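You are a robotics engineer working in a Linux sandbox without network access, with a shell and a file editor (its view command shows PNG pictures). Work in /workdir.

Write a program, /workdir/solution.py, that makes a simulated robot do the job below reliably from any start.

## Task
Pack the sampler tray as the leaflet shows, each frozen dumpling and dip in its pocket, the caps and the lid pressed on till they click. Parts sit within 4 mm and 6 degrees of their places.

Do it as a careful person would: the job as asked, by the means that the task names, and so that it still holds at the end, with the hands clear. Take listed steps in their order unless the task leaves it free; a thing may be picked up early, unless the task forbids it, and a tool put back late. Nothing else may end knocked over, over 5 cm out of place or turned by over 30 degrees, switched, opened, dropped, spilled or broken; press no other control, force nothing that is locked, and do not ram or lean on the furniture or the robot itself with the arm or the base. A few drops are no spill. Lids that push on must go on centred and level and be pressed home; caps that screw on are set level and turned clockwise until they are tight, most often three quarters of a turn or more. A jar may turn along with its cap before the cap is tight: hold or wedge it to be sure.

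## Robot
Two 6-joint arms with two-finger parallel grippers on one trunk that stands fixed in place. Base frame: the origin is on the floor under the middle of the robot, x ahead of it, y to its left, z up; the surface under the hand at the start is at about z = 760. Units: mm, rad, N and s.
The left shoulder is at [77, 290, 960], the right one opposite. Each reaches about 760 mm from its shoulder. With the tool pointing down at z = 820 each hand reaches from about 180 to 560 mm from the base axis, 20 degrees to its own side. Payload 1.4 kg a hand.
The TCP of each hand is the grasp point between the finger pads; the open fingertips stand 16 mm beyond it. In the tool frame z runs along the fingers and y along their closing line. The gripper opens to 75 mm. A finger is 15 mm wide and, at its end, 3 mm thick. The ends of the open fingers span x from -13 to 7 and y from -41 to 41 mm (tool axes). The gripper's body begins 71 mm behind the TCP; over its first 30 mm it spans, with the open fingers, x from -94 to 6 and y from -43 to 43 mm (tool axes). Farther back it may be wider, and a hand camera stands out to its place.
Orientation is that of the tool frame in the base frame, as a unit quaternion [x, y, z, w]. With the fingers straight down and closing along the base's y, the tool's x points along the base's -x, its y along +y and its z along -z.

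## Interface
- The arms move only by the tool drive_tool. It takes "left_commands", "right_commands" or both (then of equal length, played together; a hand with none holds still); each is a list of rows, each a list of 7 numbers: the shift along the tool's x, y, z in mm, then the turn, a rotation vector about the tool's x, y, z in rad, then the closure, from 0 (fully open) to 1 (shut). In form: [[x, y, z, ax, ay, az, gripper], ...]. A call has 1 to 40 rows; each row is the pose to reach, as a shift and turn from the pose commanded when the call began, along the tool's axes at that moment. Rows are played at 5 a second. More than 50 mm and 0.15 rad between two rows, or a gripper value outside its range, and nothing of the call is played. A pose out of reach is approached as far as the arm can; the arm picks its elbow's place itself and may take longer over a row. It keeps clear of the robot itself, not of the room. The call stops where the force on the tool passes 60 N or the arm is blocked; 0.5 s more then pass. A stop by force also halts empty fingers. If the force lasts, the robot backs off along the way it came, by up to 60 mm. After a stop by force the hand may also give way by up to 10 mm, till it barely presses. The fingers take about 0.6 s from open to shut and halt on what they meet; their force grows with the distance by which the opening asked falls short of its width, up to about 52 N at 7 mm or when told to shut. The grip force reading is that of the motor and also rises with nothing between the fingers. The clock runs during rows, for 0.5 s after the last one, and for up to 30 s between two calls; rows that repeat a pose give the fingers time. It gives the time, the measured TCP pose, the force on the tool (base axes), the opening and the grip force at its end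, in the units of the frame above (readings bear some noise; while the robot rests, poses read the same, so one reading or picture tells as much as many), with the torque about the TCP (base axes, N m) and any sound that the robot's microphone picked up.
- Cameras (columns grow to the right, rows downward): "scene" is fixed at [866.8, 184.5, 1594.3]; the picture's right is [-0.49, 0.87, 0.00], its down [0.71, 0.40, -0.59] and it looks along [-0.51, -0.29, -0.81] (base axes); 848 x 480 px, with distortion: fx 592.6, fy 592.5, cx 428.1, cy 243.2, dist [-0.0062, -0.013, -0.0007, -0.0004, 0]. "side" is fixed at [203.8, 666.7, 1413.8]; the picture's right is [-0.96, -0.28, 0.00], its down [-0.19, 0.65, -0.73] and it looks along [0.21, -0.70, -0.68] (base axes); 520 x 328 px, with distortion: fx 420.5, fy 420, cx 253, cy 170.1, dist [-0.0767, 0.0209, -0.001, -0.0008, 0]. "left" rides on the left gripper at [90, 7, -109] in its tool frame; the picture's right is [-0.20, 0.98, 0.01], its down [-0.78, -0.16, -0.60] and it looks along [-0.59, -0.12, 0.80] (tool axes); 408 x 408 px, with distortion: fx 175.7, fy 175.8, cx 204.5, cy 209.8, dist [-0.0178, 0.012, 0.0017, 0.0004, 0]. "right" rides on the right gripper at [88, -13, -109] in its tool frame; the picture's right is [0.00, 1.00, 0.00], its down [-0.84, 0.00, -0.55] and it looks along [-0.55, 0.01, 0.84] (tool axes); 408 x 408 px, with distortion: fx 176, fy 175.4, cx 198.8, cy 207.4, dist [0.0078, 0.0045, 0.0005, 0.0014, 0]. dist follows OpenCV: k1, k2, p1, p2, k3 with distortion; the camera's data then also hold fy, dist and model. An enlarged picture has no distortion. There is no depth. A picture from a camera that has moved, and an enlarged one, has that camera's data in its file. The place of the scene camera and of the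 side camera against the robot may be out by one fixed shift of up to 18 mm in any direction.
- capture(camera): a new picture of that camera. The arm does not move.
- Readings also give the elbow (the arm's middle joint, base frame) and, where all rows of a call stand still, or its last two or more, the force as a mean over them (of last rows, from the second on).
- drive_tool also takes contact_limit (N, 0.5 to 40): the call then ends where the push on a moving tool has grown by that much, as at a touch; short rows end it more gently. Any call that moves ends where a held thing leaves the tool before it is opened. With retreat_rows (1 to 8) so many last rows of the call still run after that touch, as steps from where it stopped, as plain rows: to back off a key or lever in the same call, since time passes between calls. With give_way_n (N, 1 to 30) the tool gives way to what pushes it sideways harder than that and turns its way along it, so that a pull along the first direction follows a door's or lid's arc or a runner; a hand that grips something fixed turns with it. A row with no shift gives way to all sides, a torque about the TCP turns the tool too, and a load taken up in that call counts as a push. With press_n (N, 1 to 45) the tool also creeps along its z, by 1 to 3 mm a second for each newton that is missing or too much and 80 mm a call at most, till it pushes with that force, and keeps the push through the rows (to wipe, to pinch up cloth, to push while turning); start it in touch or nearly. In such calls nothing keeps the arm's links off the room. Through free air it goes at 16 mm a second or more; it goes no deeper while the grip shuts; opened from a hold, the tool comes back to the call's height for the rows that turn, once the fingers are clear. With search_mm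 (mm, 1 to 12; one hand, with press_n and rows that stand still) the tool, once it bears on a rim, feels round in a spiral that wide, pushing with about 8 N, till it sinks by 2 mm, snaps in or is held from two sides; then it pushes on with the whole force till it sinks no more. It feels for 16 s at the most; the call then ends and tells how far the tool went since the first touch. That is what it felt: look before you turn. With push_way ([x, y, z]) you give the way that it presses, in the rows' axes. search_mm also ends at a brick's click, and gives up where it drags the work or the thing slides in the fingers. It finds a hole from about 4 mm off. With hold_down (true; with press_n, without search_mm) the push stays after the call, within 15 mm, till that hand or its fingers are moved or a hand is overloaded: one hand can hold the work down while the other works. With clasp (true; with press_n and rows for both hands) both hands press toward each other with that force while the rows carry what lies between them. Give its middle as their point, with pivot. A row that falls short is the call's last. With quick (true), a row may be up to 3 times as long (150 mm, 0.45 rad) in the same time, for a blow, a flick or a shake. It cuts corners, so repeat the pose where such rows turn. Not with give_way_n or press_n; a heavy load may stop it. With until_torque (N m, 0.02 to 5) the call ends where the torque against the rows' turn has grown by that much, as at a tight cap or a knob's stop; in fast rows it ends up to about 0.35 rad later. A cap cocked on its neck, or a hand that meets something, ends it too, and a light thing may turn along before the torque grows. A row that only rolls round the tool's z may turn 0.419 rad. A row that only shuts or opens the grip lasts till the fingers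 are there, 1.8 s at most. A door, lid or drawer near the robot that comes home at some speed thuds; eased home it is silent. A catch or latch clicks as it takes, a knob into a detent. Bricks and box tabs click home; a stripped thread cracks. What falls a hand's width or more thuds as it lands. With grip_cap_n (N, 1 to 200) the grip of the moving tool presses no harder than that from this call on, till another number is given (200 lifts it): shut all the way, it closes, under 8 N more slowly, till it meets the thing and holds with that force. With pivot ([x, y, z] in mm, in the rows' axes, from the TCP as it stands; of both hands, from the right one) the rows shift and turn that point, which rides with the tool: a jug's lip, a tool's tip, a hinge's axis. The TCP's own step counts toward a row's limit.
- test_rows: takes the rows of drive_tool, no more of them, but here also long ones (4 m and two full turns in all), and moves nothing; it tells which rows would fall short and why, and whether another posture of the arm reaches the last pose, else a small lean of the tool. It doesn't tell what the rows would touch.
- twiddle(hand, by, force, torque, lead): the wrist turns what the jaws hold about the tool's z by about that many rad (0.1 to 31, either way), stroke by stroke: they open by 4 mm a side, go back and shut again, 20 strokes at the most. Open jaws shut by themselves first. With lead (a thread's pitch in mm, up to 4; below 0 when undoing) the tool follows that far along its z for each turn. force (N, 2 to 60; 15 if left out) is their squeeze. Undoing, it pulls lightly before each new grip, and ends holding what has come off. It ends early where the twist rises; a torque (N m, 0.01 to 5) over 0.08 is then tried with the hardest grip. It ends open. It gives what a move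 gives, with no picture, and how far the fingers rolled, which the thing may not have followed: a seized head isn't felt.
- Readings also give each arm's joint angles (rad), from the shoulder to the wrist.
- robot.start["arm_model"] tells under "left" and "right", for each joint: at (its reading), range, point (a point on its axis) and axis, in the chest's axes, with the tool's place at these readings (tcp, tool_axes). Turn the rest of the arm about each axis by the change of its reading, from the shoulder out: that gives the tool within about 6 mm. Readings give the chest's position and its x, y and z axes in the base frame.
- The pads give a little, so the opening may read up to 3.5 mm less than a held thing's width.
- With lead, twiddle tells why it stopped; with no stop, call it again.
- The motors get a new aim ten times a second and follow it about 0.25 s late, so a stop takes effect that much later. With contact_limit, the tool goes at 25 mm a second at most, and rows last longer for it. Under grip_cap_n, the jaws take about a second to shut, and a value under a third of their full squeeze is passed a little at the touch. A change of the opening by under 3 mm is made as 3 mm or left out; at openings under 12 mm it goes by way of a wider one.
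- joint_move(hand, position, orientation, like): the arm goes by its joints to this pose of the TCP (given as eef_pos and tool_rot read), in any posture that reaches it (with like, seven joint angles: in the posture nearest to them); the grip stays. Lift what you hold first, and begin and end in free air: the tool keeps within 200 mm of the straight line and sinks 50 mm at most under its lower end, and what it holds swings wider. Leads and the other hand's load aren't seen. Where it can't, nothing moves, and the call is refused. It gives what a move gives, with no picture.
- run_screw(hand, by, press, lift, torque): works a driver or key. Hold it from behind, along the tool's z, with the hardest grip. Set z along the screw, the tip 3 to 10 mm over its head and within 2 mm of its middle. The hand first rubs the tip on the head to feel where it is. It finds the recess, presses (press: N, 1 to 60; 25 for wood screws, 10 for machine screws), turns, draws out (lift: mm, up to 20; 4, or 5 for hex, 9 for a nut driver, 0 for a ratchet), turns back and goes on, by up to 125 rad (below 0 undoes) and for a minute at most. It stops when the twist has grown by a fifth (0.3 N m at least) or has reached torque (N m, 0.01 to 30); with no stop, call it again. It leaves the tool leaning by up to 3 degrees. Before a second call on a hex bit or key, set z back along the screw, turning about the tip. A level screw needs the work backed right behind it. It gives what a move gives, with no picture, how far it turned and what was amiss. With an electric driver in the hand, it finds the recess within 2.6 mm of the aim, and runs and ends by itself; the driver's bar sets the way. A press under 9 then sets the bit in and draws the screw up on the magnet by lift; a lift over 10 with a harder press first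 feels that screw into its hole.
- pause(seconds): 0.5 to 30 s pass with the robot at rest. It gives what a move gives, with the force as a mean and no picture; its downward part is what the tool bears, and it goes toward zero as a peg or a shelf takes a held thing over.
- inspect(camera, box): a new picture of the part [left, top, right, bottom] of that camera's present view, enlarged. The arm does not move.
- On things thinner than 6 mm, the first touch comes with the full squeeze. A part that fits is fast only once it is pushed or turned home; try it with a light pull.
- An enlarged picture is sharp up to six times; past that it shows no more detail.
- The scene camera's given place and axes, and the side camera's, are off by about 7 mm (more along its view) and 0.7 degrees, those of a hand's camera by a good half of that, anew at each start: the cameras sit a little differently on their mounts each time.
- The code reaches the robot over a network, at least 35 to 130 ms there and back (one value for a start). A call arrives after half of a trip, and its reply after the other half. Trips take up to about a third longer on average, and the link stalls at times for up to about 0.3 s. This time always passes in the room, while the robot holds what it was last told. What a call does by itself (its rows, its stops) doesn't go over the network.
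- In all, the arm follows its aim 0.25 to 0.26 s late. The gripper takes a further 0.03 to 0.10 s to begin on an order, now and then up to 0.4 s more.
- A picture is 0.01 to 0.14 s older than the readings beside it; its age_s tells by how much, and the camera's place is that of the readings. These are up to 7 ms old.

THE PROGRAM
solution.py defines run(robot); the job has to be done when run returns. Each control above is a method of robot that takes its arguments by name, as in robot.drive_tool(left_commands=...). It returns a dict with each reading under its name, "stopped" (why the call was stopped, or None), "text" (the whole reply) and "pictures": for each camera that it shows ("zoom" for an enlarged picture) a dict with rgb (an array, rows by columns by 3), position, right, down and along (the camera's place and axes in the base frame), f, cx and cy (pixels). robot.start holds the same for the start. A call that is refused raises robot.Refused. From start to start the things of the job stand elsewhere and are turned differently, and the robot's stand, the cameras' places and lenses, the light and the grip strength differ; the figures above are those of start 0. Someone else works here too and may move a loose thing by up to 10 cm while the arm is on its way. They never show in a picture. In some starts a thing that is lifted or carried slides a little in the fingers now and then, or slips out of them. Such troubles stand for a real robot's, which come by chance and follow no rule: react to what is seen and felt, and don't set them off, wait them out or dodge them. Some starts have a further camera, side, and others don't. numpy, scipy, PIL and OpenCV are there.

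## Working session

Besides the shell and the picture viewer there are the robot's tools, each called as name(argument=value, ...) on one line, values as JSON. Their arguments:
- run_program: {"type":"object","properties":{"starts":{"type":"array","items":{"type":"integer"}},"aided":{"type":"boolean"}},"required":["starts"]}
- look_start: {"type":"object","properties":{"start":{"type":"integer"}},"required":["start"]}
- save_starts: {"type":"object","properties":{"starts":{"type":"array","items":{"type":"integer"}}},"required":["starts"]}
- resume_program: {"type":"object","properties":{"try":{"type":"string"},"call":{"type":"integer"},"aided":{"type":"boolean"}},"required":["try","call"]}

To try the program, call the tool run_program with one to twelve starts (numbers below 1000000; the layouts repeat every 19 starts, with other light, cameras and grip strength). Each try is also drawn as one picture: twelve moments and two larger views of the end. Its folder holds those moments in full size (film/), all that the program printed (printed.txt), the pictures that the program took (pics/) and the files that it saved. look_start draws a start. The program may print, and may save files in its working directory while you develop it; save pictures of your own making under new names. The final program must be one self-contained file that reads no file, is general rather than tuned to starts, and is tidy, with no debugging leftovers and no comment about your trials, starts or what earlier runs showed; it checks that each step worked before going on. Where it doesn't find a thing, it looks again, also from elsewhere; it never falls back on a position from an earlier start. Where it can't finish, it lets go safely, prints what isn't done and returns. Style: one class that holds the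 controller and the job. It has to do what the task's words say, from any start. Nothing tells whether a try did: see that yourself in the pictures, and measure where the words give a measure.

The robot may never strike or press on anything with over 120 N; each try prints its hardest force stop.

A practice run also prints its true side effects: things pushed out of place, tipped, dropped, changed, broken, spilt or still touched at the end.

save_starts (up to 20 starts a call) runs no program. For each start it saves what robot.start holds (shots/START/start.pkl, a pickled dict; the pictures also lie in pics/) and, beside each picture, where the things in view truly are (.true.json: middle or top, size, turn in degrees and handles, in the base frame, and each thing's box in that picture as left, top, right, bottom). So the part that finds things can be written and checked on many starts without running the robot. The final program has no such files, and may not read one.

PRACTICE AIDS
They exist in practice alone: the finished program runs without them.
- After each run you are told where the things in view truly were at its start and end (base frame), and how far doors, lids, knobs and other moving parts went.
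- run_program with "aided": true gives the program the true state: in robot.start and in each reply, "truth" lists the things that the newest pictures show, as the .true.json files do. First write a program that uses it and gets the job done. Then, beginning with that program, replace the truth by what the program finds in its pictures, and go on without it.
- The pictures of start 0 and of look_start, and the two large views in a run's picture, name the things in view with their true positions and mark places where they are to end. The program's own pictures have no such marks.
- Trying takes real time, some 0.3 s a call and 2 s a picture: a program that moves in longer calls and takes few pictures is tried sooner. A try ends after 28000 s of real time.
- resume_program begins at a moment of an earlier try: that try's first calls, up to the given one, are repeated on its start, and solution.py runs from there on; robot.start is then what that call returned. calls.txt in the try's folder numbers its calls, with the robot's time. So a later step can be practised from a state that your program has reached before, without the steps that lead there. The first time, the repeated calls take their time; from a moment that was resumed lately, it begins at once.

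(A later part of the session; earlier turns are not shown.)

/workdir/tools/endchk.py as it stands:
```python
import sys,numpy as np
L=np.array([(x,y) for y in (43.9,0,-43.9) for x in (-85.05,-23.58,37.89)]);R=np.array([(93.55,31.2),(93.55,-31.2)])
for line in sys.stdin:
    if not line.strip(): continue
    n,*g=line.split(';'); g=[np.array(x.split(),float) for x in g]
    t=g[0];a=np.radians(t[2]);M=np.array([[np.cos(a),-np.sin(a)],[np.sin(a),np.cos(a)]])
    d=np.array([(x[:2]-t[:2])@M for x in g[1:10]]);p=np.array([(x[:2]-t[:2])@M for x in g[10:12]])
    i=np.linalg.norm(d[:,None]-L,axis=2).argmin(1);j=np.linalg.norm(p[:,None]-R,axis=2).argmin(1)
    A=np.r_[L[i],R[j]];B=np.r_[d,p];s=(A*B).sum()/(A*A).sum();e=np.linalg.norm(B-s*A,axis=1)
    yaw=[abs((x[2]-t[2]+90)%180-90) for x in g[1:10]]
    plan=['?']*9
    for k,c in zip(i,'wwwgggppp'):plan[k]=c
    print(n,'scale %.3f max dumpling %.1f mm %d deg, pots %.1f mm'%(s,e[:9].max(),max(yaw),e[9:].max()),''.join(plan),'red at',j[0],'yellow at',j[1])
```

run_program(starts=[224,225,226,227,228,229,230,231,232,233,234,235])

```text
start 224: the program ran to its end; ended at 1435 s after 948 calls; force stops 0; side effects: none; picture: runs/039_start224/film.png
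truly, at the start (base frame, mm): black sampler tray middle [592.0, -115.0, 763.0], turned -77.0 degrees; frozen white dumpling middle [442.0, 201.0, 776.0], turned 129.0 degrees; frozen white dumpling middle [566.0, 201.0, 776.0], turned 68.0 degrees; frozen white dumpling middle [514.0, 180.0, 776.0], turned -70.0 degrees; frozen green dumpling middle [585.0, 107.0, 776.0], turned -164.0 degrees; frozen green dumpling middle [467.0, 105.0, 776.0], turned -62.0 degrees; frozen green dumpling middle [510.0, 105.0, 776.0], turned -107.0 degrees; frozen purple dumpling middle [552.0, 259.0, 776.0], turned 51.0 degrees; frozen purple dumpling middle [428.0, 148.0, 776.0], turned 32.0 degrees; frozen purple dumpling middle [477.0, 243.0, 776.0], turned 6.0 degrees; red dip pot middle [437.0, -56.0, 771.0], turned 100.0 degrees; yellow dip pot middle [466.0, -175.0, 771.0], turned 130.0 degrees; white pot cap middle [496.0, -395.0, 762.0], turned 139.0 degrees; white pot cap middle [430.0, -233.0, 762.0], turned 177.0 degrees; clear sampler lid middle [668.0, -359.0, 788.0], turned -157.0 degrees; frozen dumpling tray middle [508.0, 169.0, 763.0], turned -74.0 degrees
truly, at the end (base frame, mm): black sampler tray middle [585.0, -118.0, 763.0], turned -77.0 degrees; frozen white dumpling middle [636.0, -143.0, 777.0], turned 102.0 degrees; frozen white dumpling middle [527.0, -47.0, 777.0], turned -77.0 degrees; frozen white dumpling middle [582.0, -96.0, 777.0], turned -72.0 degrees; frozen green dumpling middle [567.0, -36.0, 777.0], turned 103.0 degrees; frozen green dumpling middle [552.0, -162.0, 777.0], turned 104.0 degrees; frozen green dumpling middle [623.0, -85.0, 777.0], turned -76.0 degrees; frozen purple dumpling middle [539.0, -105.0, 777.0], turned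 -76.0 degrees; frozen purple dumpling middle [609.0, -26.0, 777.0], turned -76.0 degrees; frozen purple dumpling middle [594.0, -154.0, 777.0], turned -76.0 degrees; red dip pot middle [575.0, -213.0, 775.0], turned 102.0 degrees; yellow dip pot middle [634.0, -199.0, 775.0], turned 114.0 degrees; white pot cap middle [575.0, -213.0, 788.0], turned 126.0 degrees; white pot cap middle [634.0, -199.0, 788.0], turned 156.0 degrees; clear sampler lid middle [668.0, -359.0, 788.0], turned -157.0 degrees
A green dumpling isn't where it was last seen.
The step for a green dumpling has to be repeated.
A purple dumpling doesn't sit well enough in its place.
The step for a purple dumpling has to be repeated.
A white dumpling doesn't sit well enough in its place.
The step for a teal lid has to be repeated.
A white dumpling isn't where it was last seen.
The step for a white dumpling has to be repeated.
A white dumpling isn't where it was last seen.
The step for a white dumpling has to be repeated.
A white dumpling isn't where it was last seen.
The step for a white dumpling has to be repeated.
A white dumpling isn't where it was last seen.
The step for a white dumpling has to be repeated.
A white dumpling isn't where it was last seen.
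The step for a white dumpling has to be repeated.
A white dumpling isn't where it was last seen.
The step for a white dumpling has to be repeated.
A white dumpling isn't where it was last seen.
The step for a white dumpling has to be repeated.
A white dumpling isn't where it was last seen.
The step for a white dumpling has to be repeated.
A white dumpling isn't where it was last seen.
The step for a white dumpling has to be repeated.
Not done: white dumpling, teal lid

start 225: the program ran to its end; ended at 767 s after 536 calls; force stops 0; side effects: none; picture: runs/039_start225/film.png
truly, at the start (base frame, mm): black sampler tray middle [403.0, -147.0, 756.0], turned -91.0 degrees; frozen white dumpling middle [412.0, 178.0, 769.0], turned -149.0 degrees; frozen white dumpling middle [398.0, 61.0, 769.0], turned -39.0 degrees; frozen white dumpling middle [353.0, 41.0, 769.0], turned 86.0 degrees; frozen green dumpling middle [472.0, 123.0, 769.0], turned -73.0 degrees; frozen green dumpling middle [445.0, 29.0, 769.0], turned -133.0 degrees; frozen green dumpling middle [417.0, 102.0, 769.0], turned 105.0 degrees; frozen purple dumpling middle [358.0, 211.0, 769.0], turned 67.0 degrees; frozen purple dumpling middle [335.0, 115.0, 769.0], turned -73.0 degrees; frozen purple dumpling middle [471.0, 202.0, 769.0], turned -86.0 degrees; red dip pot middle [254.0, -154.0, 764.0], turned -150.0 degrees; yellow dip pot middle [294.0, -70.0, 764.0], turned 1.0 degrees; white pot cap middle [293.0, -319.0, 756.0], turned 167.0 degrees; white pot cap middle [217.0, -334.0, 756.0], turned -3.0 degrees; clear sampler lid middle [362.0, -518.0, 781.0], turned 84.0 degrees; frozen dumpling tray middle [406.0, 118.0, 756.0], turned -94.0 degrees
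truly, at the end (base frame, mm): black sampler tray middle [400.0, -147.0, 756.0], turned -91.0 degrees; frozen white dumpling middle [359.0, -62.0, 770.0], turned 90.0 degrees; frozen white dumpling middle [401.0, -124.0, 770.0], turned -92.0 degrees; frozen white dumpling middle [443.0, -184.0, 770.0], turned 89.0 degrees; frozen green dumpling middle [357.0, -183.0, 770.0], turned -92.0 degrees; frozen green dumpling middle [443.0, -126.0, 770.0], turned -91.0 degrees; frozen green dumpling middle [402.0, -64.0, 770.0], turned 89.0 degrees; frozen purple dumpling middle [400.0, -183.0, 770.0], turned 89.0 degrees; frozen purple dumpling middle [445.0, -66.0, 770.0], turned -91.0 degrees; frozen purple dumpling middle [359.0, -123.0, 770.0], turned -92.0 degrees; red dip pot middle [367.0, -238.0, 769.0], turned -162.0 degrees; yellow dip pot middle [429.0, -238.0, 769.0], turned 10.0 degrees; white pot cap middle [429.0, -238.0, 781.0], turned 155.0 degrees; white pot cap middle [367.0, -238.0, 781.0], turned 44.0 degrees; clear sampler lid middle [400.0, -147.0, 786.0], turned -91.0 degrees; frozen dumpling tray middle [406.0, 118.0, 756.0], turned -94.0 degrees
A white dumpling isn't where it was last seen.
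The step for a white dumpling has to be repeated.
The tray is packed; caps and lid have clicked.

start 226: the program ran to its end; ended at 1143 s after 821 calls; force stops 0; side effects: none; picture: runs/039_start226/film.png
truly, at the start (base frame, mm): black sampler tray middle [395.0, -38.0, 769.0], turned -77.0 degrees; frozen white dumpling middle [349.0, 260.0, 782.0], turned 175.0 degrees; frozen white dumpling middle [288.0, 239.0, 782.0], turned 74.0 degrees; frozen white dumpling middle [389.0, 350.0, 782.0], turned -62.0 degrees; frozen green dumpling middle [335.0, 337.0, 782.0], turned -8.0 degrees; frozen green dumpling middle [266.0, 319.0, 782.0], turned 137.0 degrees; frozen green dumpling middle [361.0, 187.0, 782.0], turned -138.0 degrees; frozen purple dumpling middle [292.0, 167.0, 782.0], turned 88.0 degrees; frozen purple dumpling middle [404.0, 245.0, 782.0], turned -112.0 degrees; frozen purple dumpling middle [416.0, 167.0, 782.0], turned -59.0 degrees; red dip pot middle [280.0, -143.0, 776.0], turned -96.0 degrees; yellow dip pot middle [252.0, 40.0, 776.0], turned 154.0 degrees; white pot cap middle [263.0, -16.0, 768.0], turned 131.0 degrees; white pot cap middle [315.0, -243.0, 768.0], turned 78.0 degrees; clear sampler lid middle [514.0, -342.0, 794.0], turned -147.0 degrees; frozen dumpling tray middle [346.0, 247.0, 768.0], turned -82.0 degrees
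truly, at the end (base frame, mm): black sampler tray middle [402.0, -36.0, 769.0], turned -77.0 degrees; frozen white dumpling middle [453.0, -65.0, 783.0], turned 104.0 degrees; frozen white dumpling middle [396.0, -11.0, 783.0], turned 99.0 degrees; frozen white dumpling middle [339.0, 36.0, 783.0], turned 102.0 degrees; frozen green dumpling middle [440.0, -4.0, 783.0], turned -77.0 degrees; frozen green dumpling middle [384.0, 46.0, 783.0], turned 103.0 degrees; frozen green dumpling middle [367.0, -83.0, 783.0], turned 103.0 degrees; frozen purple dumpling middle [427.0, 57.0, 783.0], turned 103.0 degrees; frozen purple dumpling middle [354.0, -23.0, 783.0], turned -76.0 degrees; frozen purple dumpling middle [411.0, -72.0, 783.0], turned -76.0 degrees; red dip pot middle [391.0, -135.0, 781.0], turned -73.0 degrees; yellow dip pot middle [453.0, -122.0, 781.0], turned 158.0 degrees; white pot cap middle [391.0, -135.0, 794.0], turned 115.0 degrees; white pot cap middle [453.0, -122.0, 794.0], turned 120.0 degrees; clear sampler lid middle [402.0, -36.0, 799.0], turned -77.0 degrees; frozen dumpling tray middle [346.0, 247.0, 768.0], turned -82.0 degrees
truly, parts that move: second roller swivel turns from 0 (shut) to 360 (open) degrees: 0 at the start, 0 to 0 on the way, 0 at the end
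The tray is packed; caps and lid have clicked.

start 227: the program ran to its end; ended at 971 s after 661 calls; force stops 0; side effects: none; picture: runs/039_start227/film.png
truly, at the start (base frame, mm): black sampler tray middle [400.0, -150.0, 767.0], turned -84.0 degrees; frozen white dumpling middle [420.0, 62.0, 780.0], turned -90.0 degrees; frozen white dumpling middle [500.0, 40.0, 780.0], turned -24.0 degrees; frozen white dumpling middle [523.0, 161.0, 780.0], turned 53.0 degrees; frozen green dumpling middle [452.0, 163.0, 780.0], turned -143.0 degrees; frozen green dumpling middle [521.0, 83.0, 780.0], turned -140.0 degrees; frozen green dumpling middle [391.0, 202.0, 780.0], turned -113.0 degrees; frozen purple dumpling middle [369.0, 29.0, 780.0], turned -158.0 degrees; frozen purple dumpling middle [376.0, 133.0, 780.0], turned 13.0 degrees; frozen purple dumpling middle [450.0, 111.0, 780.0], turned -1.0 degrees; red dip pot middle [222.0, -308.0, 775.0], turned -170.0 degrees; yellow dip pot middle [259.0, -13.0, 775.0], turned 60.0 degrees; white pot cap middle [251.0, -163.0, 766.0], turned 20.0 degrees; white pot cap middle [245.0, -249.0, 766.0], turned 146.0 degrees; clear sampler lid middle [339.0, -455.0, 791.0], turned 178.0 degrees; frozen dumpling tray middle [440.0, 111.0, 767.0], turned -97.0 degrees
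truly, at the end (base frame, mm): black sampler tray middle [400.0, -150.0, 767.0], turned -84.0 degrees; frozen white dumpling middle [446.0, -183.0, 781.0], turned -84.0 degrees; frozen white dumpling middle [350.0, -72.0, 781.0], turned -83.0 degrees; frozen white dumpling middle [399.0, -129.0, 781.0], turned -84.0 degrees; frozen green dumpling middle [390.0, -69.0, 781.0], turned 96.0 degrees; frozen green dumpling middle [362.0, -190.0, 781.0], turned 97.0 degrees; frozen green dumpling middle [439.0, -123.0, 781.0], turned 96.0 degrees; frozen purple dumpling middle [434.0, -63.0, 781.0], turned -84.0 degrees; frozen purple dumpling middle [404.0, -186.0, 781.0], turned -84.0 degrees; frozen purple dumpling middle [356.0, -132.0, 781.0], turned -84.0 degrees; red dip pot middle [380.0, -241.0, 779.0], turned 107.0 degrees; yellow dip pot middle [438.0, -235.0, 779.0], turned -26.0 degrees; white pot cap middle [438.0, -235.0, 792.0], turned -45.0 degrees; white pot cap middle [380.0, -241.0, 792.0], turned 42.0 degrees; clear sampler lid middle [400.0, -150.0, 796.0], turned -84.0 degrees; dumpling middle [595.0, -516.0, 773.0]
The tray is packed; caps and lid have clicked.

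start 228: the program ran to its end; ended at 775 s after 587 calls; force stops 0; side effects: none; picture: runs/039_start228/film.png
truly, at the start (base frame, mm): black sampler tray middle [424.0, -68.0, 766.0], turned -91.0 degrees; frozen white dumpling middle [309.0, 284.0, 779.0], turned -177.0 degrees; frozen white dumpling middle [381.0, 213.0, 779.0], turned 171.0 degrees; frozen white dumpling middle [326.0, 187.0, 779.0], turned -72.0 degrees; frozen green dumpling middle [460.0, 202.0, 779.0], turned 166.0 degrees; frozen green dumpling middle [366.0, 151.0, 779.0], turned 94.0 degrees; frozen green dumpling middle [320.0, 122.0, 779.0], turned 70.0 degrees; frozen purple dumpling middle [434.0, 308.0, 779.0], turned -1.0 degrees; frozen purple dumpling middle [381.0, 266.0, 779.0], turned 149.0 degrees; frozen purple dumpling middle [447.0, 140.0, 779.0], turned 145.0 degrees; red dip pot middle [247.0, 62.0, 774.0], turned -147.0 degrees; yellow dip pot middle [307.0, -27.0, 774.0], turned -32.0 degrees; white pot cap middle [246.0, -51.0, 765.0], turned -85.0 degrees; white pot cap middle [251.0, -149.0, 765.0], turned -86.0 degrees; clear sampler lid middle [375.0, -466.0, 791.0], turned -90.0 degrees; frozen dumpling tray middle [381.0, 213.0, 766.0], turned -90.0 degrees
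truly, at the end (base frame, mm): black sampler tray middle [424.0, -68.0, 766.0], turned -91.0 degrees; frozen white dumpling middle [381.0, 16.0, 780.0], turned 89.0 degrees; frozen white dumpling middle [467.0, -105.0, 780.0], turned 90.0 degrees; frozen white dumpling middle [424.0, -45.0, 780.0], turned -91.0 degrees; frozen green dumpling middle [380.0, -107.0, 780.0], turned 89.0 degrees; frozen green dumpling middle [426.0, 19.0, 780.0], turned 89.0 degrees; frozen green dumpling middle [467.0, -45.0, 780.0], turned 89.0 degrees; frozen purple dumpling middle [423.0, -106.0, 780.0], turned -89.0 degrees; frozen purple dumpling middle [469.0, 15.0, 780.0], turned 89.0 degrees; frozen purple dumpling middle [379.0, -42.0, 780.0], turned 89.0 degrees; red dip pot middle [391.0, -161.0, 779.0], turned -158.0 degrees; yellow dip pot middle [453.0, -161.0, 779.0], turned 17.0 degrees; white pot cap middle [391.0, -161.0, 792.0], turned -113.0 degrees; white pot cap middle [453.0, -161.0, 792.0], turned -116.0 degrees; clear sampler lid middle [424.0, -68.0, 796.0], turned 89.0 degrees; frozen dumpling tray middle [381.0, 213.0, 766.0], turned -90.0 degrees
A white dumpling doesn't sit well enough in its place.
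The step for a white dumpling has to be repeated.
The tray is packed; caps and lid have clicked.

start 229: the program ran to its end; ended at 801 s after 566 calls; force stops 0; side effects: none; picture: runs/039_start229/film.png
truly, at the start (base frame, mm): black sampler tray middle [518.0, 28.0, 776.0], turned -79.0 degrees; frozen white dumpling middle [404.0, 293.0, 789.0], turned -1.0 degrees; frozen white dumpling middle [441.0, 351.0, 789.0], turned 49.0 degrees; frozen white dumpling middle [455.0, 228.0, 789.0], turned 74.0 degrees; frozen green dumpling middle [529.0, 217.0, 789.0], turned -92.0 degrees; frozen green dumpling middle [458.0, 293.0, 789.0], turned -94.0 degrees; frozen green dumpling middle [394.0, 229.0, 789.0], turned -68.0 degrees; frozen purple dumpling middle [360.0, 355.0, 789.0], turned 73.0 degrees; frozen purple dumpling middle [504.0, 289.0, 789.0], turned 77.0 degrees; frozen purple dumpling middle [520.0, 351.0, 789.0], turned -127.0 degrees; red dip pot middle [382.0, -62.0, 784.0], turned -49.0 degrees; yellow dip pot middle [321.0, 235.0, 784.0], turned -163.0 degrees; white pot cap middle [368.0, 87.0, 775.0], turned 14.0 degrees; white pot cap middle [385.0, 4.0, 775.0], turned -115.0 degrees; clear sampler lid middle [582.0, -321.0, 801.0], turned 25.0 degrees; frozen dumpling tray middle [458.0, 293.0, 776.0], turned -80.0 degrees
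truly, at the end (base frame, mm): black sampler tray middle [517.0, 27.0, 776.0], turned -79.0 degrees; frozen white dumpling middle [514.0, 49.0, 790.0], turned -79.0 degrees; frozen white dumpling middle [456.0, 105.0, 790.0], turned -79.0 degrees; frozen white dumpling middle [569.0, -1.0, 790.0], turned -77.0 degrees; frozen green dumpling middle [501.0, 112.0, 790.0], turned 101.0 degrees; frozen green dumpling middle [480.0, -18.0, 790.0], turned -78.0 degrees; frozen green dumpling middle [554.0, 60.0, 790.0], turned -79.0 degrees; frozen purple dumpling middle [544.0, 121.0, 790.0], turned -79.0 degrees; frozen purple dumpling middle [469.0, 42.0, 790.0], turned 102.0 degrees; frozen purple dumpling middle [525.0, -11.0, 790.0], turned 101.0 degrees; red dip pot middle [503.0, -72.0, 789.0], turned -9.0 degrees; yellow dip pot middle [566.0, -61.0, 789.0], turned -172.0 degrees; white pot cap middle [503.0, -72.0, 802.0], turned -25.0 degrees; white pot cap middle [566.0, -61.0, 802.0], turned -156.0 degrees; clear sampler lid middle [517.0, 27.0, 806.0], turned 101.0 degrees; frozen dumpling tray middle [458.0, 293.0, 776.0], turned -80.0 degrees
The tray is packed; caps and lid have clicked.

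start 230: the program ran to its end; ended at 923 s after 659 calls; force stops 0; side effects: none; picture: runs/039_start230/film.png
truly, at the start (base frame, mm): black sampler tray middle [454.0, -188.0, 771.0], turned -91.0 degrees; frozen white dumpling middle [359.0, 168.0, 784.0], turned 10.0 degrees; frozen white dumpling middle [434.0, 81.0, 784.0], turned -10.0 degrees; frozen white dumpling middle [483.0, 168.0, 784.0], turned -85.0 degrees; frozen green dumpling middle [412.0, 180.0, 784.0], turned 124.0 degrees; frozen green dumpling middle [363.0, 20.0, 784.0], turned -20.0 degrees; frozen green dumpling middle [423.0, 19.0, 784.0], turned -122.0 degrees; frozen purple dumpling middle [341.0, 70.0, 784.0], turned 126.0 degrees; frozen purple dumpling middle [487.0, 81.0, 784.0], turned 82.0 degrees; frozen purple dumpling middle [464.0, -8.0, 784.0], turned -96.0 degrees; red dip pot middle [345.0, -195.0, 779.0], turned 3.0 degrees; yellow dip pot middle [326.0, -89.0, 779.0], turned 64.0 degrees; white pot cap middle [326.0, -344.0, 770.0], turned -164.0 degrees; white pot cap middle [295.0, -487.0, 770.0], turned 9.0 degrees; clear sampler lid middle [435.0, -570.0, 796.0], turned -88.0 degrees; frozen dumpling tray middle [422.0, 84.0, 770.0], turned -90.0 degrees
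truly, at the end (base frame, mm): black sampler tray middle [449.0, -187.0, 771.0], turned -90.0 degrees; frozen white dumpling middle [450.0, -165.0, 785.0], turned 91.0 degrees; frozen white dumpling middle [494.0, -226.0, 785.0], turned 91.0 degrees; frozen white dumpling middle [405.0, -99.0, 785.0], turned -90.0 degrees; frozen green dumpling middle [404.0, -224.0, 785.0], turned -90.0 degrees; frozen green dumpling middle [494.0, -163.0, 785.0], turned 91.0 degrees; frozen green dumpling middle [448.0, -102.0, 785.0], turned 92.0 degrees; frozen purple dumpling middle [495.0, -102.0, 785.0], turned -90.0 degrees; frozen purple dumpling middle [406.0, -163.0, 785.0], turned 92.0 degrees; frozen purple dumpling middle [449.0, -225.0, 785.0], turned -90.0 degrees; red dip pot middle [418.0, -282.0, 784.0], turned 54.0 degrees; yellow dip pot middle [480.0, -281.0, 784.0], turned 94.0 degrees; white pot cap middle [480.0, -281.0, 797.0], turned -129.0 degrees; white pot cap middle [418.0, -282.0, 797.0], turned 41.0 degrees; clear sampler lid middle [449.0, -187.0, 801.0], turned 90.0 degrees
The tray is packed; caps and lid have clicked.

start 231: the program ran to its end; ended at 887 s after 669 calls; force stops 0; side effects: none; picture: runs/039_start231/film.png
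truly, at the start (base frame, mm): black sampler tray middle [512.0, -104.0, 756.0], turned -89.0 degrees; frozen white dumpling middle [337.0, 157.0, 769.0], turned -7.0 degrees; frozen white dumpling middle [448.0, 249.0, 769.0], turned 129.0 degrees; frozen white dumpling middle [401.0, 142.0, 769.0], turned -84.0 degrees; frozen green dumpling middle [449.0, 158.0, 769.0], turned 141.0 degrees; frozen green dumpling middle [351.0, 105.0, 769.0], turned -129.0 degrees; frozen green dumpling middle [404.0, 75.0, 769.0], turned -96.0 degrees; frozen purple dumpling middle [317.0, 234.0, 769.0], turned -64.0 degrees; frozen purple dumpling middle [403.0, 216.0, 769.0], turned -51.0 degrees; frozen purple dumpling middle [454.0, 77.0, 769.0], turned 91.0 degrees; red dip pot middle [441.0, -282.0, 764.0], turned 160.0 degrees; yellow dip pot middle [390.0, -73.0, 764.0], turned 91.0 degrees; white pot cap middle [337.0, -40.0, 755.0], turned -96.0 degrees; white pot cap middle [346.0, -225.0, 755.0], turned 145.0 degrees; clear sampler lid middle [435.0, -504.0, 781.0], turned 72.0 degrees; frozen dumpling tray middle [402.0, 158.0, 755.0], turned -85.0 degrees
truly, at the end (base frame, mm): black sampler tray middle [513.0, -104.0, 756.0], turned -90.0 degrees; frozen white dumpling middle [557.0, -142.0, 770.0], turned 89.0 degrees; frozen white dumpling middle [514.0, -82.0, 770.0], turned 91.0 degrees; frozen white dumpling middle [469.0, -21.0, 770.0], turned -89.0 degrees; frozen green dumpling middle [513.0, -19.0, 770.0], turned 89.0 degrees; frozen green dumpling middle [557.0, -81.0, 770.0], turned -90.0 degrees; frozen green dumpling middle [469.0, -142.0, 770.0], turned -90.0 degrees; frozen purple dumpling middle [469.0, -78.0, 770.0], turned -89.0 degrees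; frozen purple dumpling middle [556.0, -20.0, 770.0], turned -92.0 degrees; frozen purple dumpling middle [512.0, -142.0, 770.0], turned -90.0 degrees; red dip pot middle [481.0, -197.0, 768.0], turned -128.0 degrees; yellow dip pot middle [543.0, -199.0, 768.0], turned 121.0 degrees; white pot cap middle [481.0, -197.0, 781.0], turned -114.0 degrees; white pot cap middle [543.0, -199.0, 781.0], turned 133.0 degrees; clear sampler lid middle [513.0, -104.0, 786.0], turned -90.0 degrees; frozen dumpling tray middle [405.0, 159.0, 755.0], turned -86.0 degrees
A green dumpling doesn't sit well enough in its place.
The step for a green dumpling has to be repeated.
The tray is packed; caps and lid have clicked.

start 232: the program ran to its end; ended at 807 s after 604 calls; force stops 0; side effects: none; picture: runs/039_start232/film.png
truly, at the start (base frame, mm): black sampler tray middle [432.0, -169.0, 758.0], turned -74.0 degrees; frozen white dumpling middle [302.0, 179.0, 770.0], turned -71.0 degrees; frozen white dumpling middle [413.0, 211.0, 770.0], turned -108.0 degrees; frozen white dumpling middle [412.0, 129.0, 770.0], turned 1.0 degrees; frozen green dumpling middle [361.0, 167.0, 770.0], turned 17.0 degrees; frozen green dumpling middle [357.0, 87.0, 770.0], turned -138.0 degrees; frozen green dumpling middle [296.0, 101.0, 770.0], turned 151.0 degrees; frozen purple dumpling middle [371.0, 41.0, 770.0], turned 68.0 degrees; frozen purple dumpling middle [307.0, 31.0, 770.0], turned -167.0 degrees; frozen purple dumpling middle [428.0, 14.0, 770.0], turned -58.0 degrees; red dip pot middle [333.0, -300.0, 765.0], turned 19.0 degrees; yellow dip pot middle [266.0, -84.0, 765.0], turned -99.0 degrees; white pot cap middle [371.0, -473.0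, 757.0], turned -108.0 degrees; white pot cap middle [523.0, -365.0, 757.0], turned -73.0 degrees; clear sampler lid middle [532.0, -592.0, 782.0], turned 131.0 degrees; frozen dumpling tray middle [357.0, 111.0, 757.0], turned -88.0 degrees
truly, at the end (base frame, mm): black sampler tray middle [435.0, -168.0, 758.0], turned -75.0 degrees; frozen white dumpling middle [428.0, -146.0, 771.0], turned -75.0 degrees; frozen white dumpling middle [373.0, -101.0, 771.0], turned 106.0 degrees; frozen white dumpling middle [485.0, -191.0, 771.0], turned -79.0 degrees; frozen green dumpling middle [412.0, -89.0, 771.0], turned -71.0 degrees; frozen green dumpling middle [404.0, -213.0, 771.0], turned 105.0 degrees; frozen green dumpling middle [470.0, -136.0, 771.0], turned -74.0 degrees; frozen purple dumpling middle [446.0, -204.0, 771.0], turned -74.0 degrees; frozen purple dumpling middle [453.0, -80.0, 771.0], turned -74.0 degrees; frozen purple dumpling middle [388.0, -158.0, 771.0], turned -75.0 degrees; red dip pot middle [429.0, -264.0, 770.0], turned -38.0 degrees; yellow dip pot middle [487.0, -248.0, 770.0], turned 146.0 degrees; white pot cap middle [487.0, -248.0, 782.0], turned -102.0 degrees; white pot cap middle [429.0, -264.0, 782.0], turned -67.0 degrees; clear sampler lid middle [435.0, -168.0, 787.0], turned -75.0 degrees; frozen dumpling tray middle [357.0, 111.0, 757.0], turned -88.0 degrees
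The tray is packed; caps and lid have clicked.

start 233: the program ran to its end; ended at 990 s after 793 calls; force stops 0; side effects: none; picture: runs/039_start233/film.png
truly, at the start (base frame, mm): black sampler tray middle [518.0, 83.0, 762.0], turned -40.0 degrees; frozen white dumpling middle [225.0, 361.0, 775.0], turned -14.0 degrees; frozen white dumpling middle [337.0, 273.0, 775.0], turned -85.0 degrees; frozen white dumpling middle [255.0, 417.0, 775.0], turned 35.0 degrees; frozen green dumpling middle [295.0, 233.0, 775.0], turned 36.0 degrees; frozen green dumpling middle [313.0, 330.0, 775.0], turned 153.0 degrees; frozen green dumpling middle [407.0, 282.0, 775.0], turned -168.0 degrees; frozen purple dumpling middle [317.0, 441.0, 775.0], turned 130.0 degrees; frozen purple dumpling middle [373.0, 356.0, 775.0], turned -48.0 degrees; frozen purple dumpling middle [264.0, 293.0, 775.0], turned -43.0 degrees; red dip pot middle [393.0, -48.0, 769.0], turned 134.0 degrees; yellow dip pot middle [333.0, 127.0, 769.0], turned 123.0 degrees; white pot cap middle [416.0, -131.0, 761.0], turned -18.0 degrees; white pot cap middle [282.0, 120.0, 761.0], turned -93.0 degrees; clear sampler lid middle [656.0, -209.0, 786.0], turned -35.0 degrees; frozen dumpling tray middle [303.0, 339.0, 762.0], turned -63.0 degrees
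truly, at the end (base frame, mm): black sampler tray middle [519.0, 81.0, 762.0], turned -40.0 degrees; frozen white dumpling middle [429.0, 103.0, 776.0], turned -40.0 degrees; frozen white dumpling middle [573.0, 91.0, 776.0], turned -41.0 degrees; frozen white dumpling middle [502.0, 96.0, 776.0], turned -40.0 degrees; frozen green dumpling middle [456.0, 134.0, 776.0], turned -40.0 degrees; frozen green dumpling middle [531.0, 127.0, 776.0], turned 139.0 degrees; frozen green dumpling middle [521.0, 25.0, 776.0], turned 140.0 degrees; frozen purple dumpling middle [476.0, 64.0, 776.0], turned 140.0 degrees; frozen purple dumpling middle [548.0, 58.0, 776.0], turned -39.0 degrees; frozen purple dumpling middle [484.0, 165.0, 776.0], turned -40.0 degrees; red dip pot middle [569.0, 1.0, 774.0], turned 132.0 degrees; yellow dip pot middle [607.0, 47.0, 774.0], turned 121.0 degrees; white pot cap middle [569.0, 1.0, 787.0], turned 11.0 degrees; white pot cap middle [607.0, 47.0, 787.0], turned -47.0 degrees; clear sampler lid middle [519.0, 81.0, 791.0], turned -40.0 degrees; frozen dumpling tray middle [303.0, 339.0, 762.0], turned -63.0 degrees
A white dumpling doesn't sit well enough in its place.
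The step for a white dumpling has to be repeated.
The step for a teal lid has to be repeated.
The tray is packed; caps and lid have clicked.

start 234: the program ran to its end; ended at 947 s after 672 calls; force stops 0; side effects: none; picture: runs/039_start234/film.png
truly, at the start (base frame, mm): black sampler tray middle [477.0, -112.0, 757.0], turned -101.0 degrees; frozen white dumpling middle [424.0, 174.0, 770.0], turned 111.0 degrees; frozen white dumpling middle [485.0, 222.0, 770.0], turned -144.0 degrees; frozen white dumpling middle [405.0, 98.0, 770.0], turned 0.0 degrees; frozen green dumpling middle [517.0, 142.0, 770.0], turned 50.0 degrees; frozen green dumpling middle [481.0, 166.0, 770.0], turned -143.0 degrees; frozen green dumpling middle [462.0, 111.0, 770.0], turned -126.0 degrees; frozen purple dumpling middle [565.0, 220.0, 770.0], turned 73.0 degrees; frozen purple dumpling middle [408.0, 245.0, 770.0], turned -179.0 degrees; frozen purple dumpling middle [531.0, 95.0, 770.0], turned 80.0 degrees; red dip pot middle [362.0, -84.0, 764.0], turned 75.0 degrees; yellow dip pot middle [340.0, -205.0, 764.0], turned -177.0 degrees; white pot cap middle [326.0, -135.0, 756.0], turned -122.0 degrees; white pot cap middle [298.0, -326.0, 756.0], turned 101.0 degrees; clear sampler lid middle [441.0, -421.0, 781.0], turned -141.0 degrees; dumpling middle [688.0, -263.0, 763.0]
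truly, at the end (base frame, mm): black sampler tray middle [476.0, -112.0, 757.0], turned -101.0 degrees; frozen white dumpling middle [481.0, -89.0, 771.0], turned -101.0 degrees; frozen white dumpling middle [449.0, -24.0, 771.0], turned -105.0 degrees; frozen white dumpling middle [510.0, -158.0, 771.0], turned 80.0 degrees; frozen green dumpling middle [428.0, -140.0, 771.0], turned 80.0 degrees; frozen green dumpling middle [492.0, -35.0, 771.0], turned 81.0 degrees; frozen green dumpling middle [521.0, -98.0, 771.0], turned -102.0 degrees; frozen purple dumpling middle [471.0, -147.0, 771.0], turned 80.0 degrees; frozen purple dumpling middle [532.0, -39.0, 771.0], turned 79.0 degrees; frozen purple dumpling middle [440.0, -80.0, 771.0], turned 80.0 degrees; red dip pot middle [430.0, -196.0, 769.0], turned 90.0 degrees; yellow dip pot middle [488.0, -206.0, 769.0], turned -135.0 degrees; white pot cap middle [430.0, -196.0, 782.0], turned -135.0 degrees; white pot cap middle [488.0, -206.0, 782.0], turned 167.0 degrees; clear sampler lid middle [476.0, -112.0, 786.0], turned -101.0 degrees; frozen dumpling tray middle [472.0, 171.0, 757.0], turned -99.0 degrees
The tray is packed; caps and lid have clicked.

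start 235: the program ran to its end; ended at 1156 s after 804 calls; force stops 0; side effects: none; picture: runs/039_start235/film.png
truly, at the start (base frame, mm): black sampler tray middle [536.0, -120.0, 768.0], turned -83.0 degrees; frozen white dumpling middle [470.0, 301.0, 781.0], turned 104.0 degrees; frozen white dumpling middle [498.0, 134.0, 781.0], turned -175.0 degrees; frozen white dumpling middle [440.0, 161.0, 781.0], turned -20.0 degrees; frozen green dumpling middle [591.0, 236.0, 781.0], turned 29.0 degrees; frozen green dumpling middle [514.0, 202.0, 781.0], turned 38.0 degrees; frozen green dumpling middle [582.0, 179.0, 781.0], turned 149.0 degrees; frozen purple dumpling middle [532.0, 288.0, 781.0], turned 139.0 degrees; frozen purple dumpling middle [457.0, 206.0, 781.0], turned 158.0 degrees; frozen purple dumpling middle [559.0, 130.0, 781.0], turned -173.0 degrees; red dip pot middle [416.0, -33.0, 775.0], turned 4.0 degrees; yellow dip pot middle [433.0, 59.0, 775.0], turned 11.0 degrees; white pot cap middle [369.0, -222.0, 767.0], turned -66.0 degrees; white pot cap middle [382.0, -148.0, 767.0], turned 104.0 degrees; clear sampler lid middle [487.0, -453.0, 792.0], turned 87.0 degrees; frozen dumpling tray middle [521.0, 209.0, 768.0], turned -102.0 degrees
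truly, at the end (base frame, mm): black sampler tray middle [531.0, -122.0, 768.0], turned -82.0 degrees; frozen white dumpling middle [478.0, -45.0, 782.0], turned 97.0 degrees; frozen white dumpling middle [528.0, -100.0, 782.0], turned 97.0 degrees; frozen white dumpling middle [578.0, -153.0, 782.0], turned 98.0 degrees; frozen green dumpling middle [520.0, -41.0, 782.0], turned -82.0 degrees; frozen green dumpling middle [571.0, -95.0, 782.0], turned 98.0 degrees; frozen green dumpling middle [494.0, -163.0, 782.0], turned -82.0 degrees; frozen purple dumpling middle [486.0, -105.0, 782.0], turned 98.0 degrees; frozen purple dumpling middle [535.0, -158.0, 782.0], turned 99.0 degrees; frozen purple dumpling middle [563.0, -37.0, 782.0], turned 101.0 degrees; red dip pot middle [514.0, -215.0, 780.0], turned -3.0 degrees; yellow dip pot middle [572.0, -208.0, 780.0], turned 3.0 degrees; white pot cap middle [572.0, -208.0, 793.0], turned -64.0 degrees; white pot cap middle [514.0, -215.0, 793.0], turned 97.0 degrees; clear sampler lid middle [531.0, -122.0, 797.0], turned 98.0 degrees; frozen dumpling tray middle [521.0, 209.0, 768.0], turned -102.0 degrees
A green dumpling isn't where it was last seen.
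The step for a green dumpling has to be repeated.
The step for a teal lid has to be repeated.
The tray is packed; caps and lid have clicked.
```

```bash
cd /workdir/tools && cat > /tmp/e39.txt <<'E'
224;585 -118 -77;636 -143 102;527 -47 -77;582 -96 -72;567 -36 103;552 -162 104;623 -85 -76;539 -105 -76;609 -26 -76;594 -154 -76;575 -213;634 -199
225;400 -147 -91;359 -62 90;401 -124 -92;443 -184 89;357 -183 -92;443 -126 -91;402 -64 89;400 -183 89;445 -66 -91;359 -123 -92;367 -238;429 -238
226;402 -36 -77;453 -65 104;396 -11 99;339 36 102;440 -4 -77;384 46 103;367 -83 103;427 57 103;354 -23 -76;411 -72 -76;391 -135;453 -122
227;400 -150 -84;446 -183 -84;350 -72 -83;399 -129 -84;390 -69 96;362 -190 97;439 -123 96;434 -63 -84;404 -186 -84;356 -132 -84;380 -241;438 -235
228;424 -68 -91;381 16 89;467 -105 90;424 -45 -91;380 -107 89;426 19 89;467 -45 89;423 -106 -89;469 15 89;379 -42 89;391 -161;453 -161
229;517 27 -79;514 49 -79;456 105 -79;569 -1 -77;501 112 101;480 -18 -78;554 60 -79;544 121 -79;469 42 102;525 -11 101;503 -72;566 -61
230;449 -187 -90;450 -165 91;494 -226 91;405 -99 -90;404 -224 -90;494 -163 91;448 -102 92;495 -102 -90;406 -163 92;449 -225 -90;418 -282;480 -281
231;513 -104 -90;557 -142 89;514 -82 91;469 -21 -89;513 -19 89;557 -81 -90;469 -142 -90;469 -78 -89;556 -20 -92;512 -142 -90;481 -197;543 -199
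232;435 -168 -75;428 -146 -75;373 -101 106;485 -191 -79;412 -89 -71;404 -213 105;470 -136 -74;446 -204 -74;453 -80 -74;388 -158 -75;429 -264;487 -248
233;519 81 -40;429 103 -40;573 91 -41;502 96 -40;456 134 -40;531 127 139;521 25 140;476 64 140;548 58 -39;484 165 -40;569 1;607 47
234;476 -112 -101;481 -89 -101;449 -24 -105;510 -158 80;428 -140 80;492 -35 81;521 -98 -102;471 -147 80;532 -39 79;440 -80 80;430 -196;488 -206
235;531 -122 -82;478 -45 97;528 -100 97;578 -153 98;520 -41 -82;571 -95 98;494 -163 -82;486 -105 98;535 -158 99;563 -37 101;514 -215;572 -208
E
python endchk.py < /tmp/e39.txt; ls ../runs/039_start224 | head; cat sheet.py; wc -l ../runs/039_start224/calls.txt; tail -5 ../runs/039_start224/calls.txt | cut -c1-200
```

```text
224 scale 0.972 max dumpling 2.2 mm 5 deg, pots 1.3 mm pgwgwpwpg red at 1 yellow at 0
225 scale 0.973 max dumpling 1.5 mm 1 deg, pots 1.2 mm pgwgwpwpg red at 1 yellow at 0
226 scale 1.005 max dumpling 2.0 mm 4 deg, pots 1.6 mm pgwgwpwpg red at 1 yellow at 0
227 scale 0.958 max dumpling 2.0 mm 1 deg, pots 1.4 mm pgwgwpwpg red at 1 yellow at 0
228 scale 0.997 max dumpling 2.4 mm 2 deg, pots 0.9 mm pgwgwpwpg red at 1 yellow at 0
229 scale 1.018 max dumpling 2.5 mm 2 deg, pots 1.1 mm pgwgwpwpg red at 1 yellow at 0
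230 scale 1.010 max dumpling 2.1 mm 2 deg, pots 0.7 mm pgwgwpwpg red at 1 yellow at 0
231 scale 0.997 max dumpling 2.5 mm 2 deg, pots 2.1 mm pgwgwpwpg red at 1 yellow at 0
232 scale 0.959 max dumpling 2.3 mm 4 deg, pots 1.6 mm pgwgwpwpg red at 1 yellow at 0
233 scale 0.958 max dumpling 2.4 mm 1 deg, pots 0.8 mm pgwgwpwpg red at 1 yellow at 0
234 scale 0.959 max dumpling 3.1 mm 4 deg, pots 1.7 mm pgwgwpwpg red at 1 yellow at 0
235 scale 0.962 max dumpling 2.5 mm 3 deg, pots 1.6 mm pgwgwpwpg red at 1 yellow at 0
calls.txt
film
film.png
pics
printed.txt
solution.py
import sys,glob,cv2,numpy as np
d='/workdir/runs/'+sys.argv[1];a,b=int(sys.argv[2]),int(sys.argv[3]);W=int(sys.argv[4]) if len(sys.argv)>4 else 260
calls=[int(l.split()[0]) for l in open(d+'/calls.txt') if 'inspect' in l]
pics=sorted(glob.glob(d+'/pics/*zoom.png'),key=lambda p:int(p.split('/')[-1].split('_')[0]))
print(len(calls),len(pics));T=[]
for c,p in zip(calls,pics):
    if a<=c<=b:
        im=cv2.imread(p);s=W/max(im.shape[:2]);im=cv2.resize(im,None,fx=s,fy=s,interpolation=cv2.INTER_AREA);t=np.zeros((W,W,3),np.uint8);t[:im.shape[0],:im.shape[1]]=im
        cv2.putText(t,str(c),(3,16),0,.6,(0,255,255),2);T.append(t)
n=1300//W;T+=[T[0]*0]*(-len(T)%n)
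cv2.imwrite('/workdir/view/a.png',np.vstack([np.hstack(T[i:i+n]) for i in range(0,len(T),n)]))
948 ../runs/039_start224/calls.txt
944 1426.8 s inspect
945 1428.5 s drive_tool
946 1429.5 s drive_tool
947 1430.5 s drive_tool
948 1435.5 s drive_tool
```

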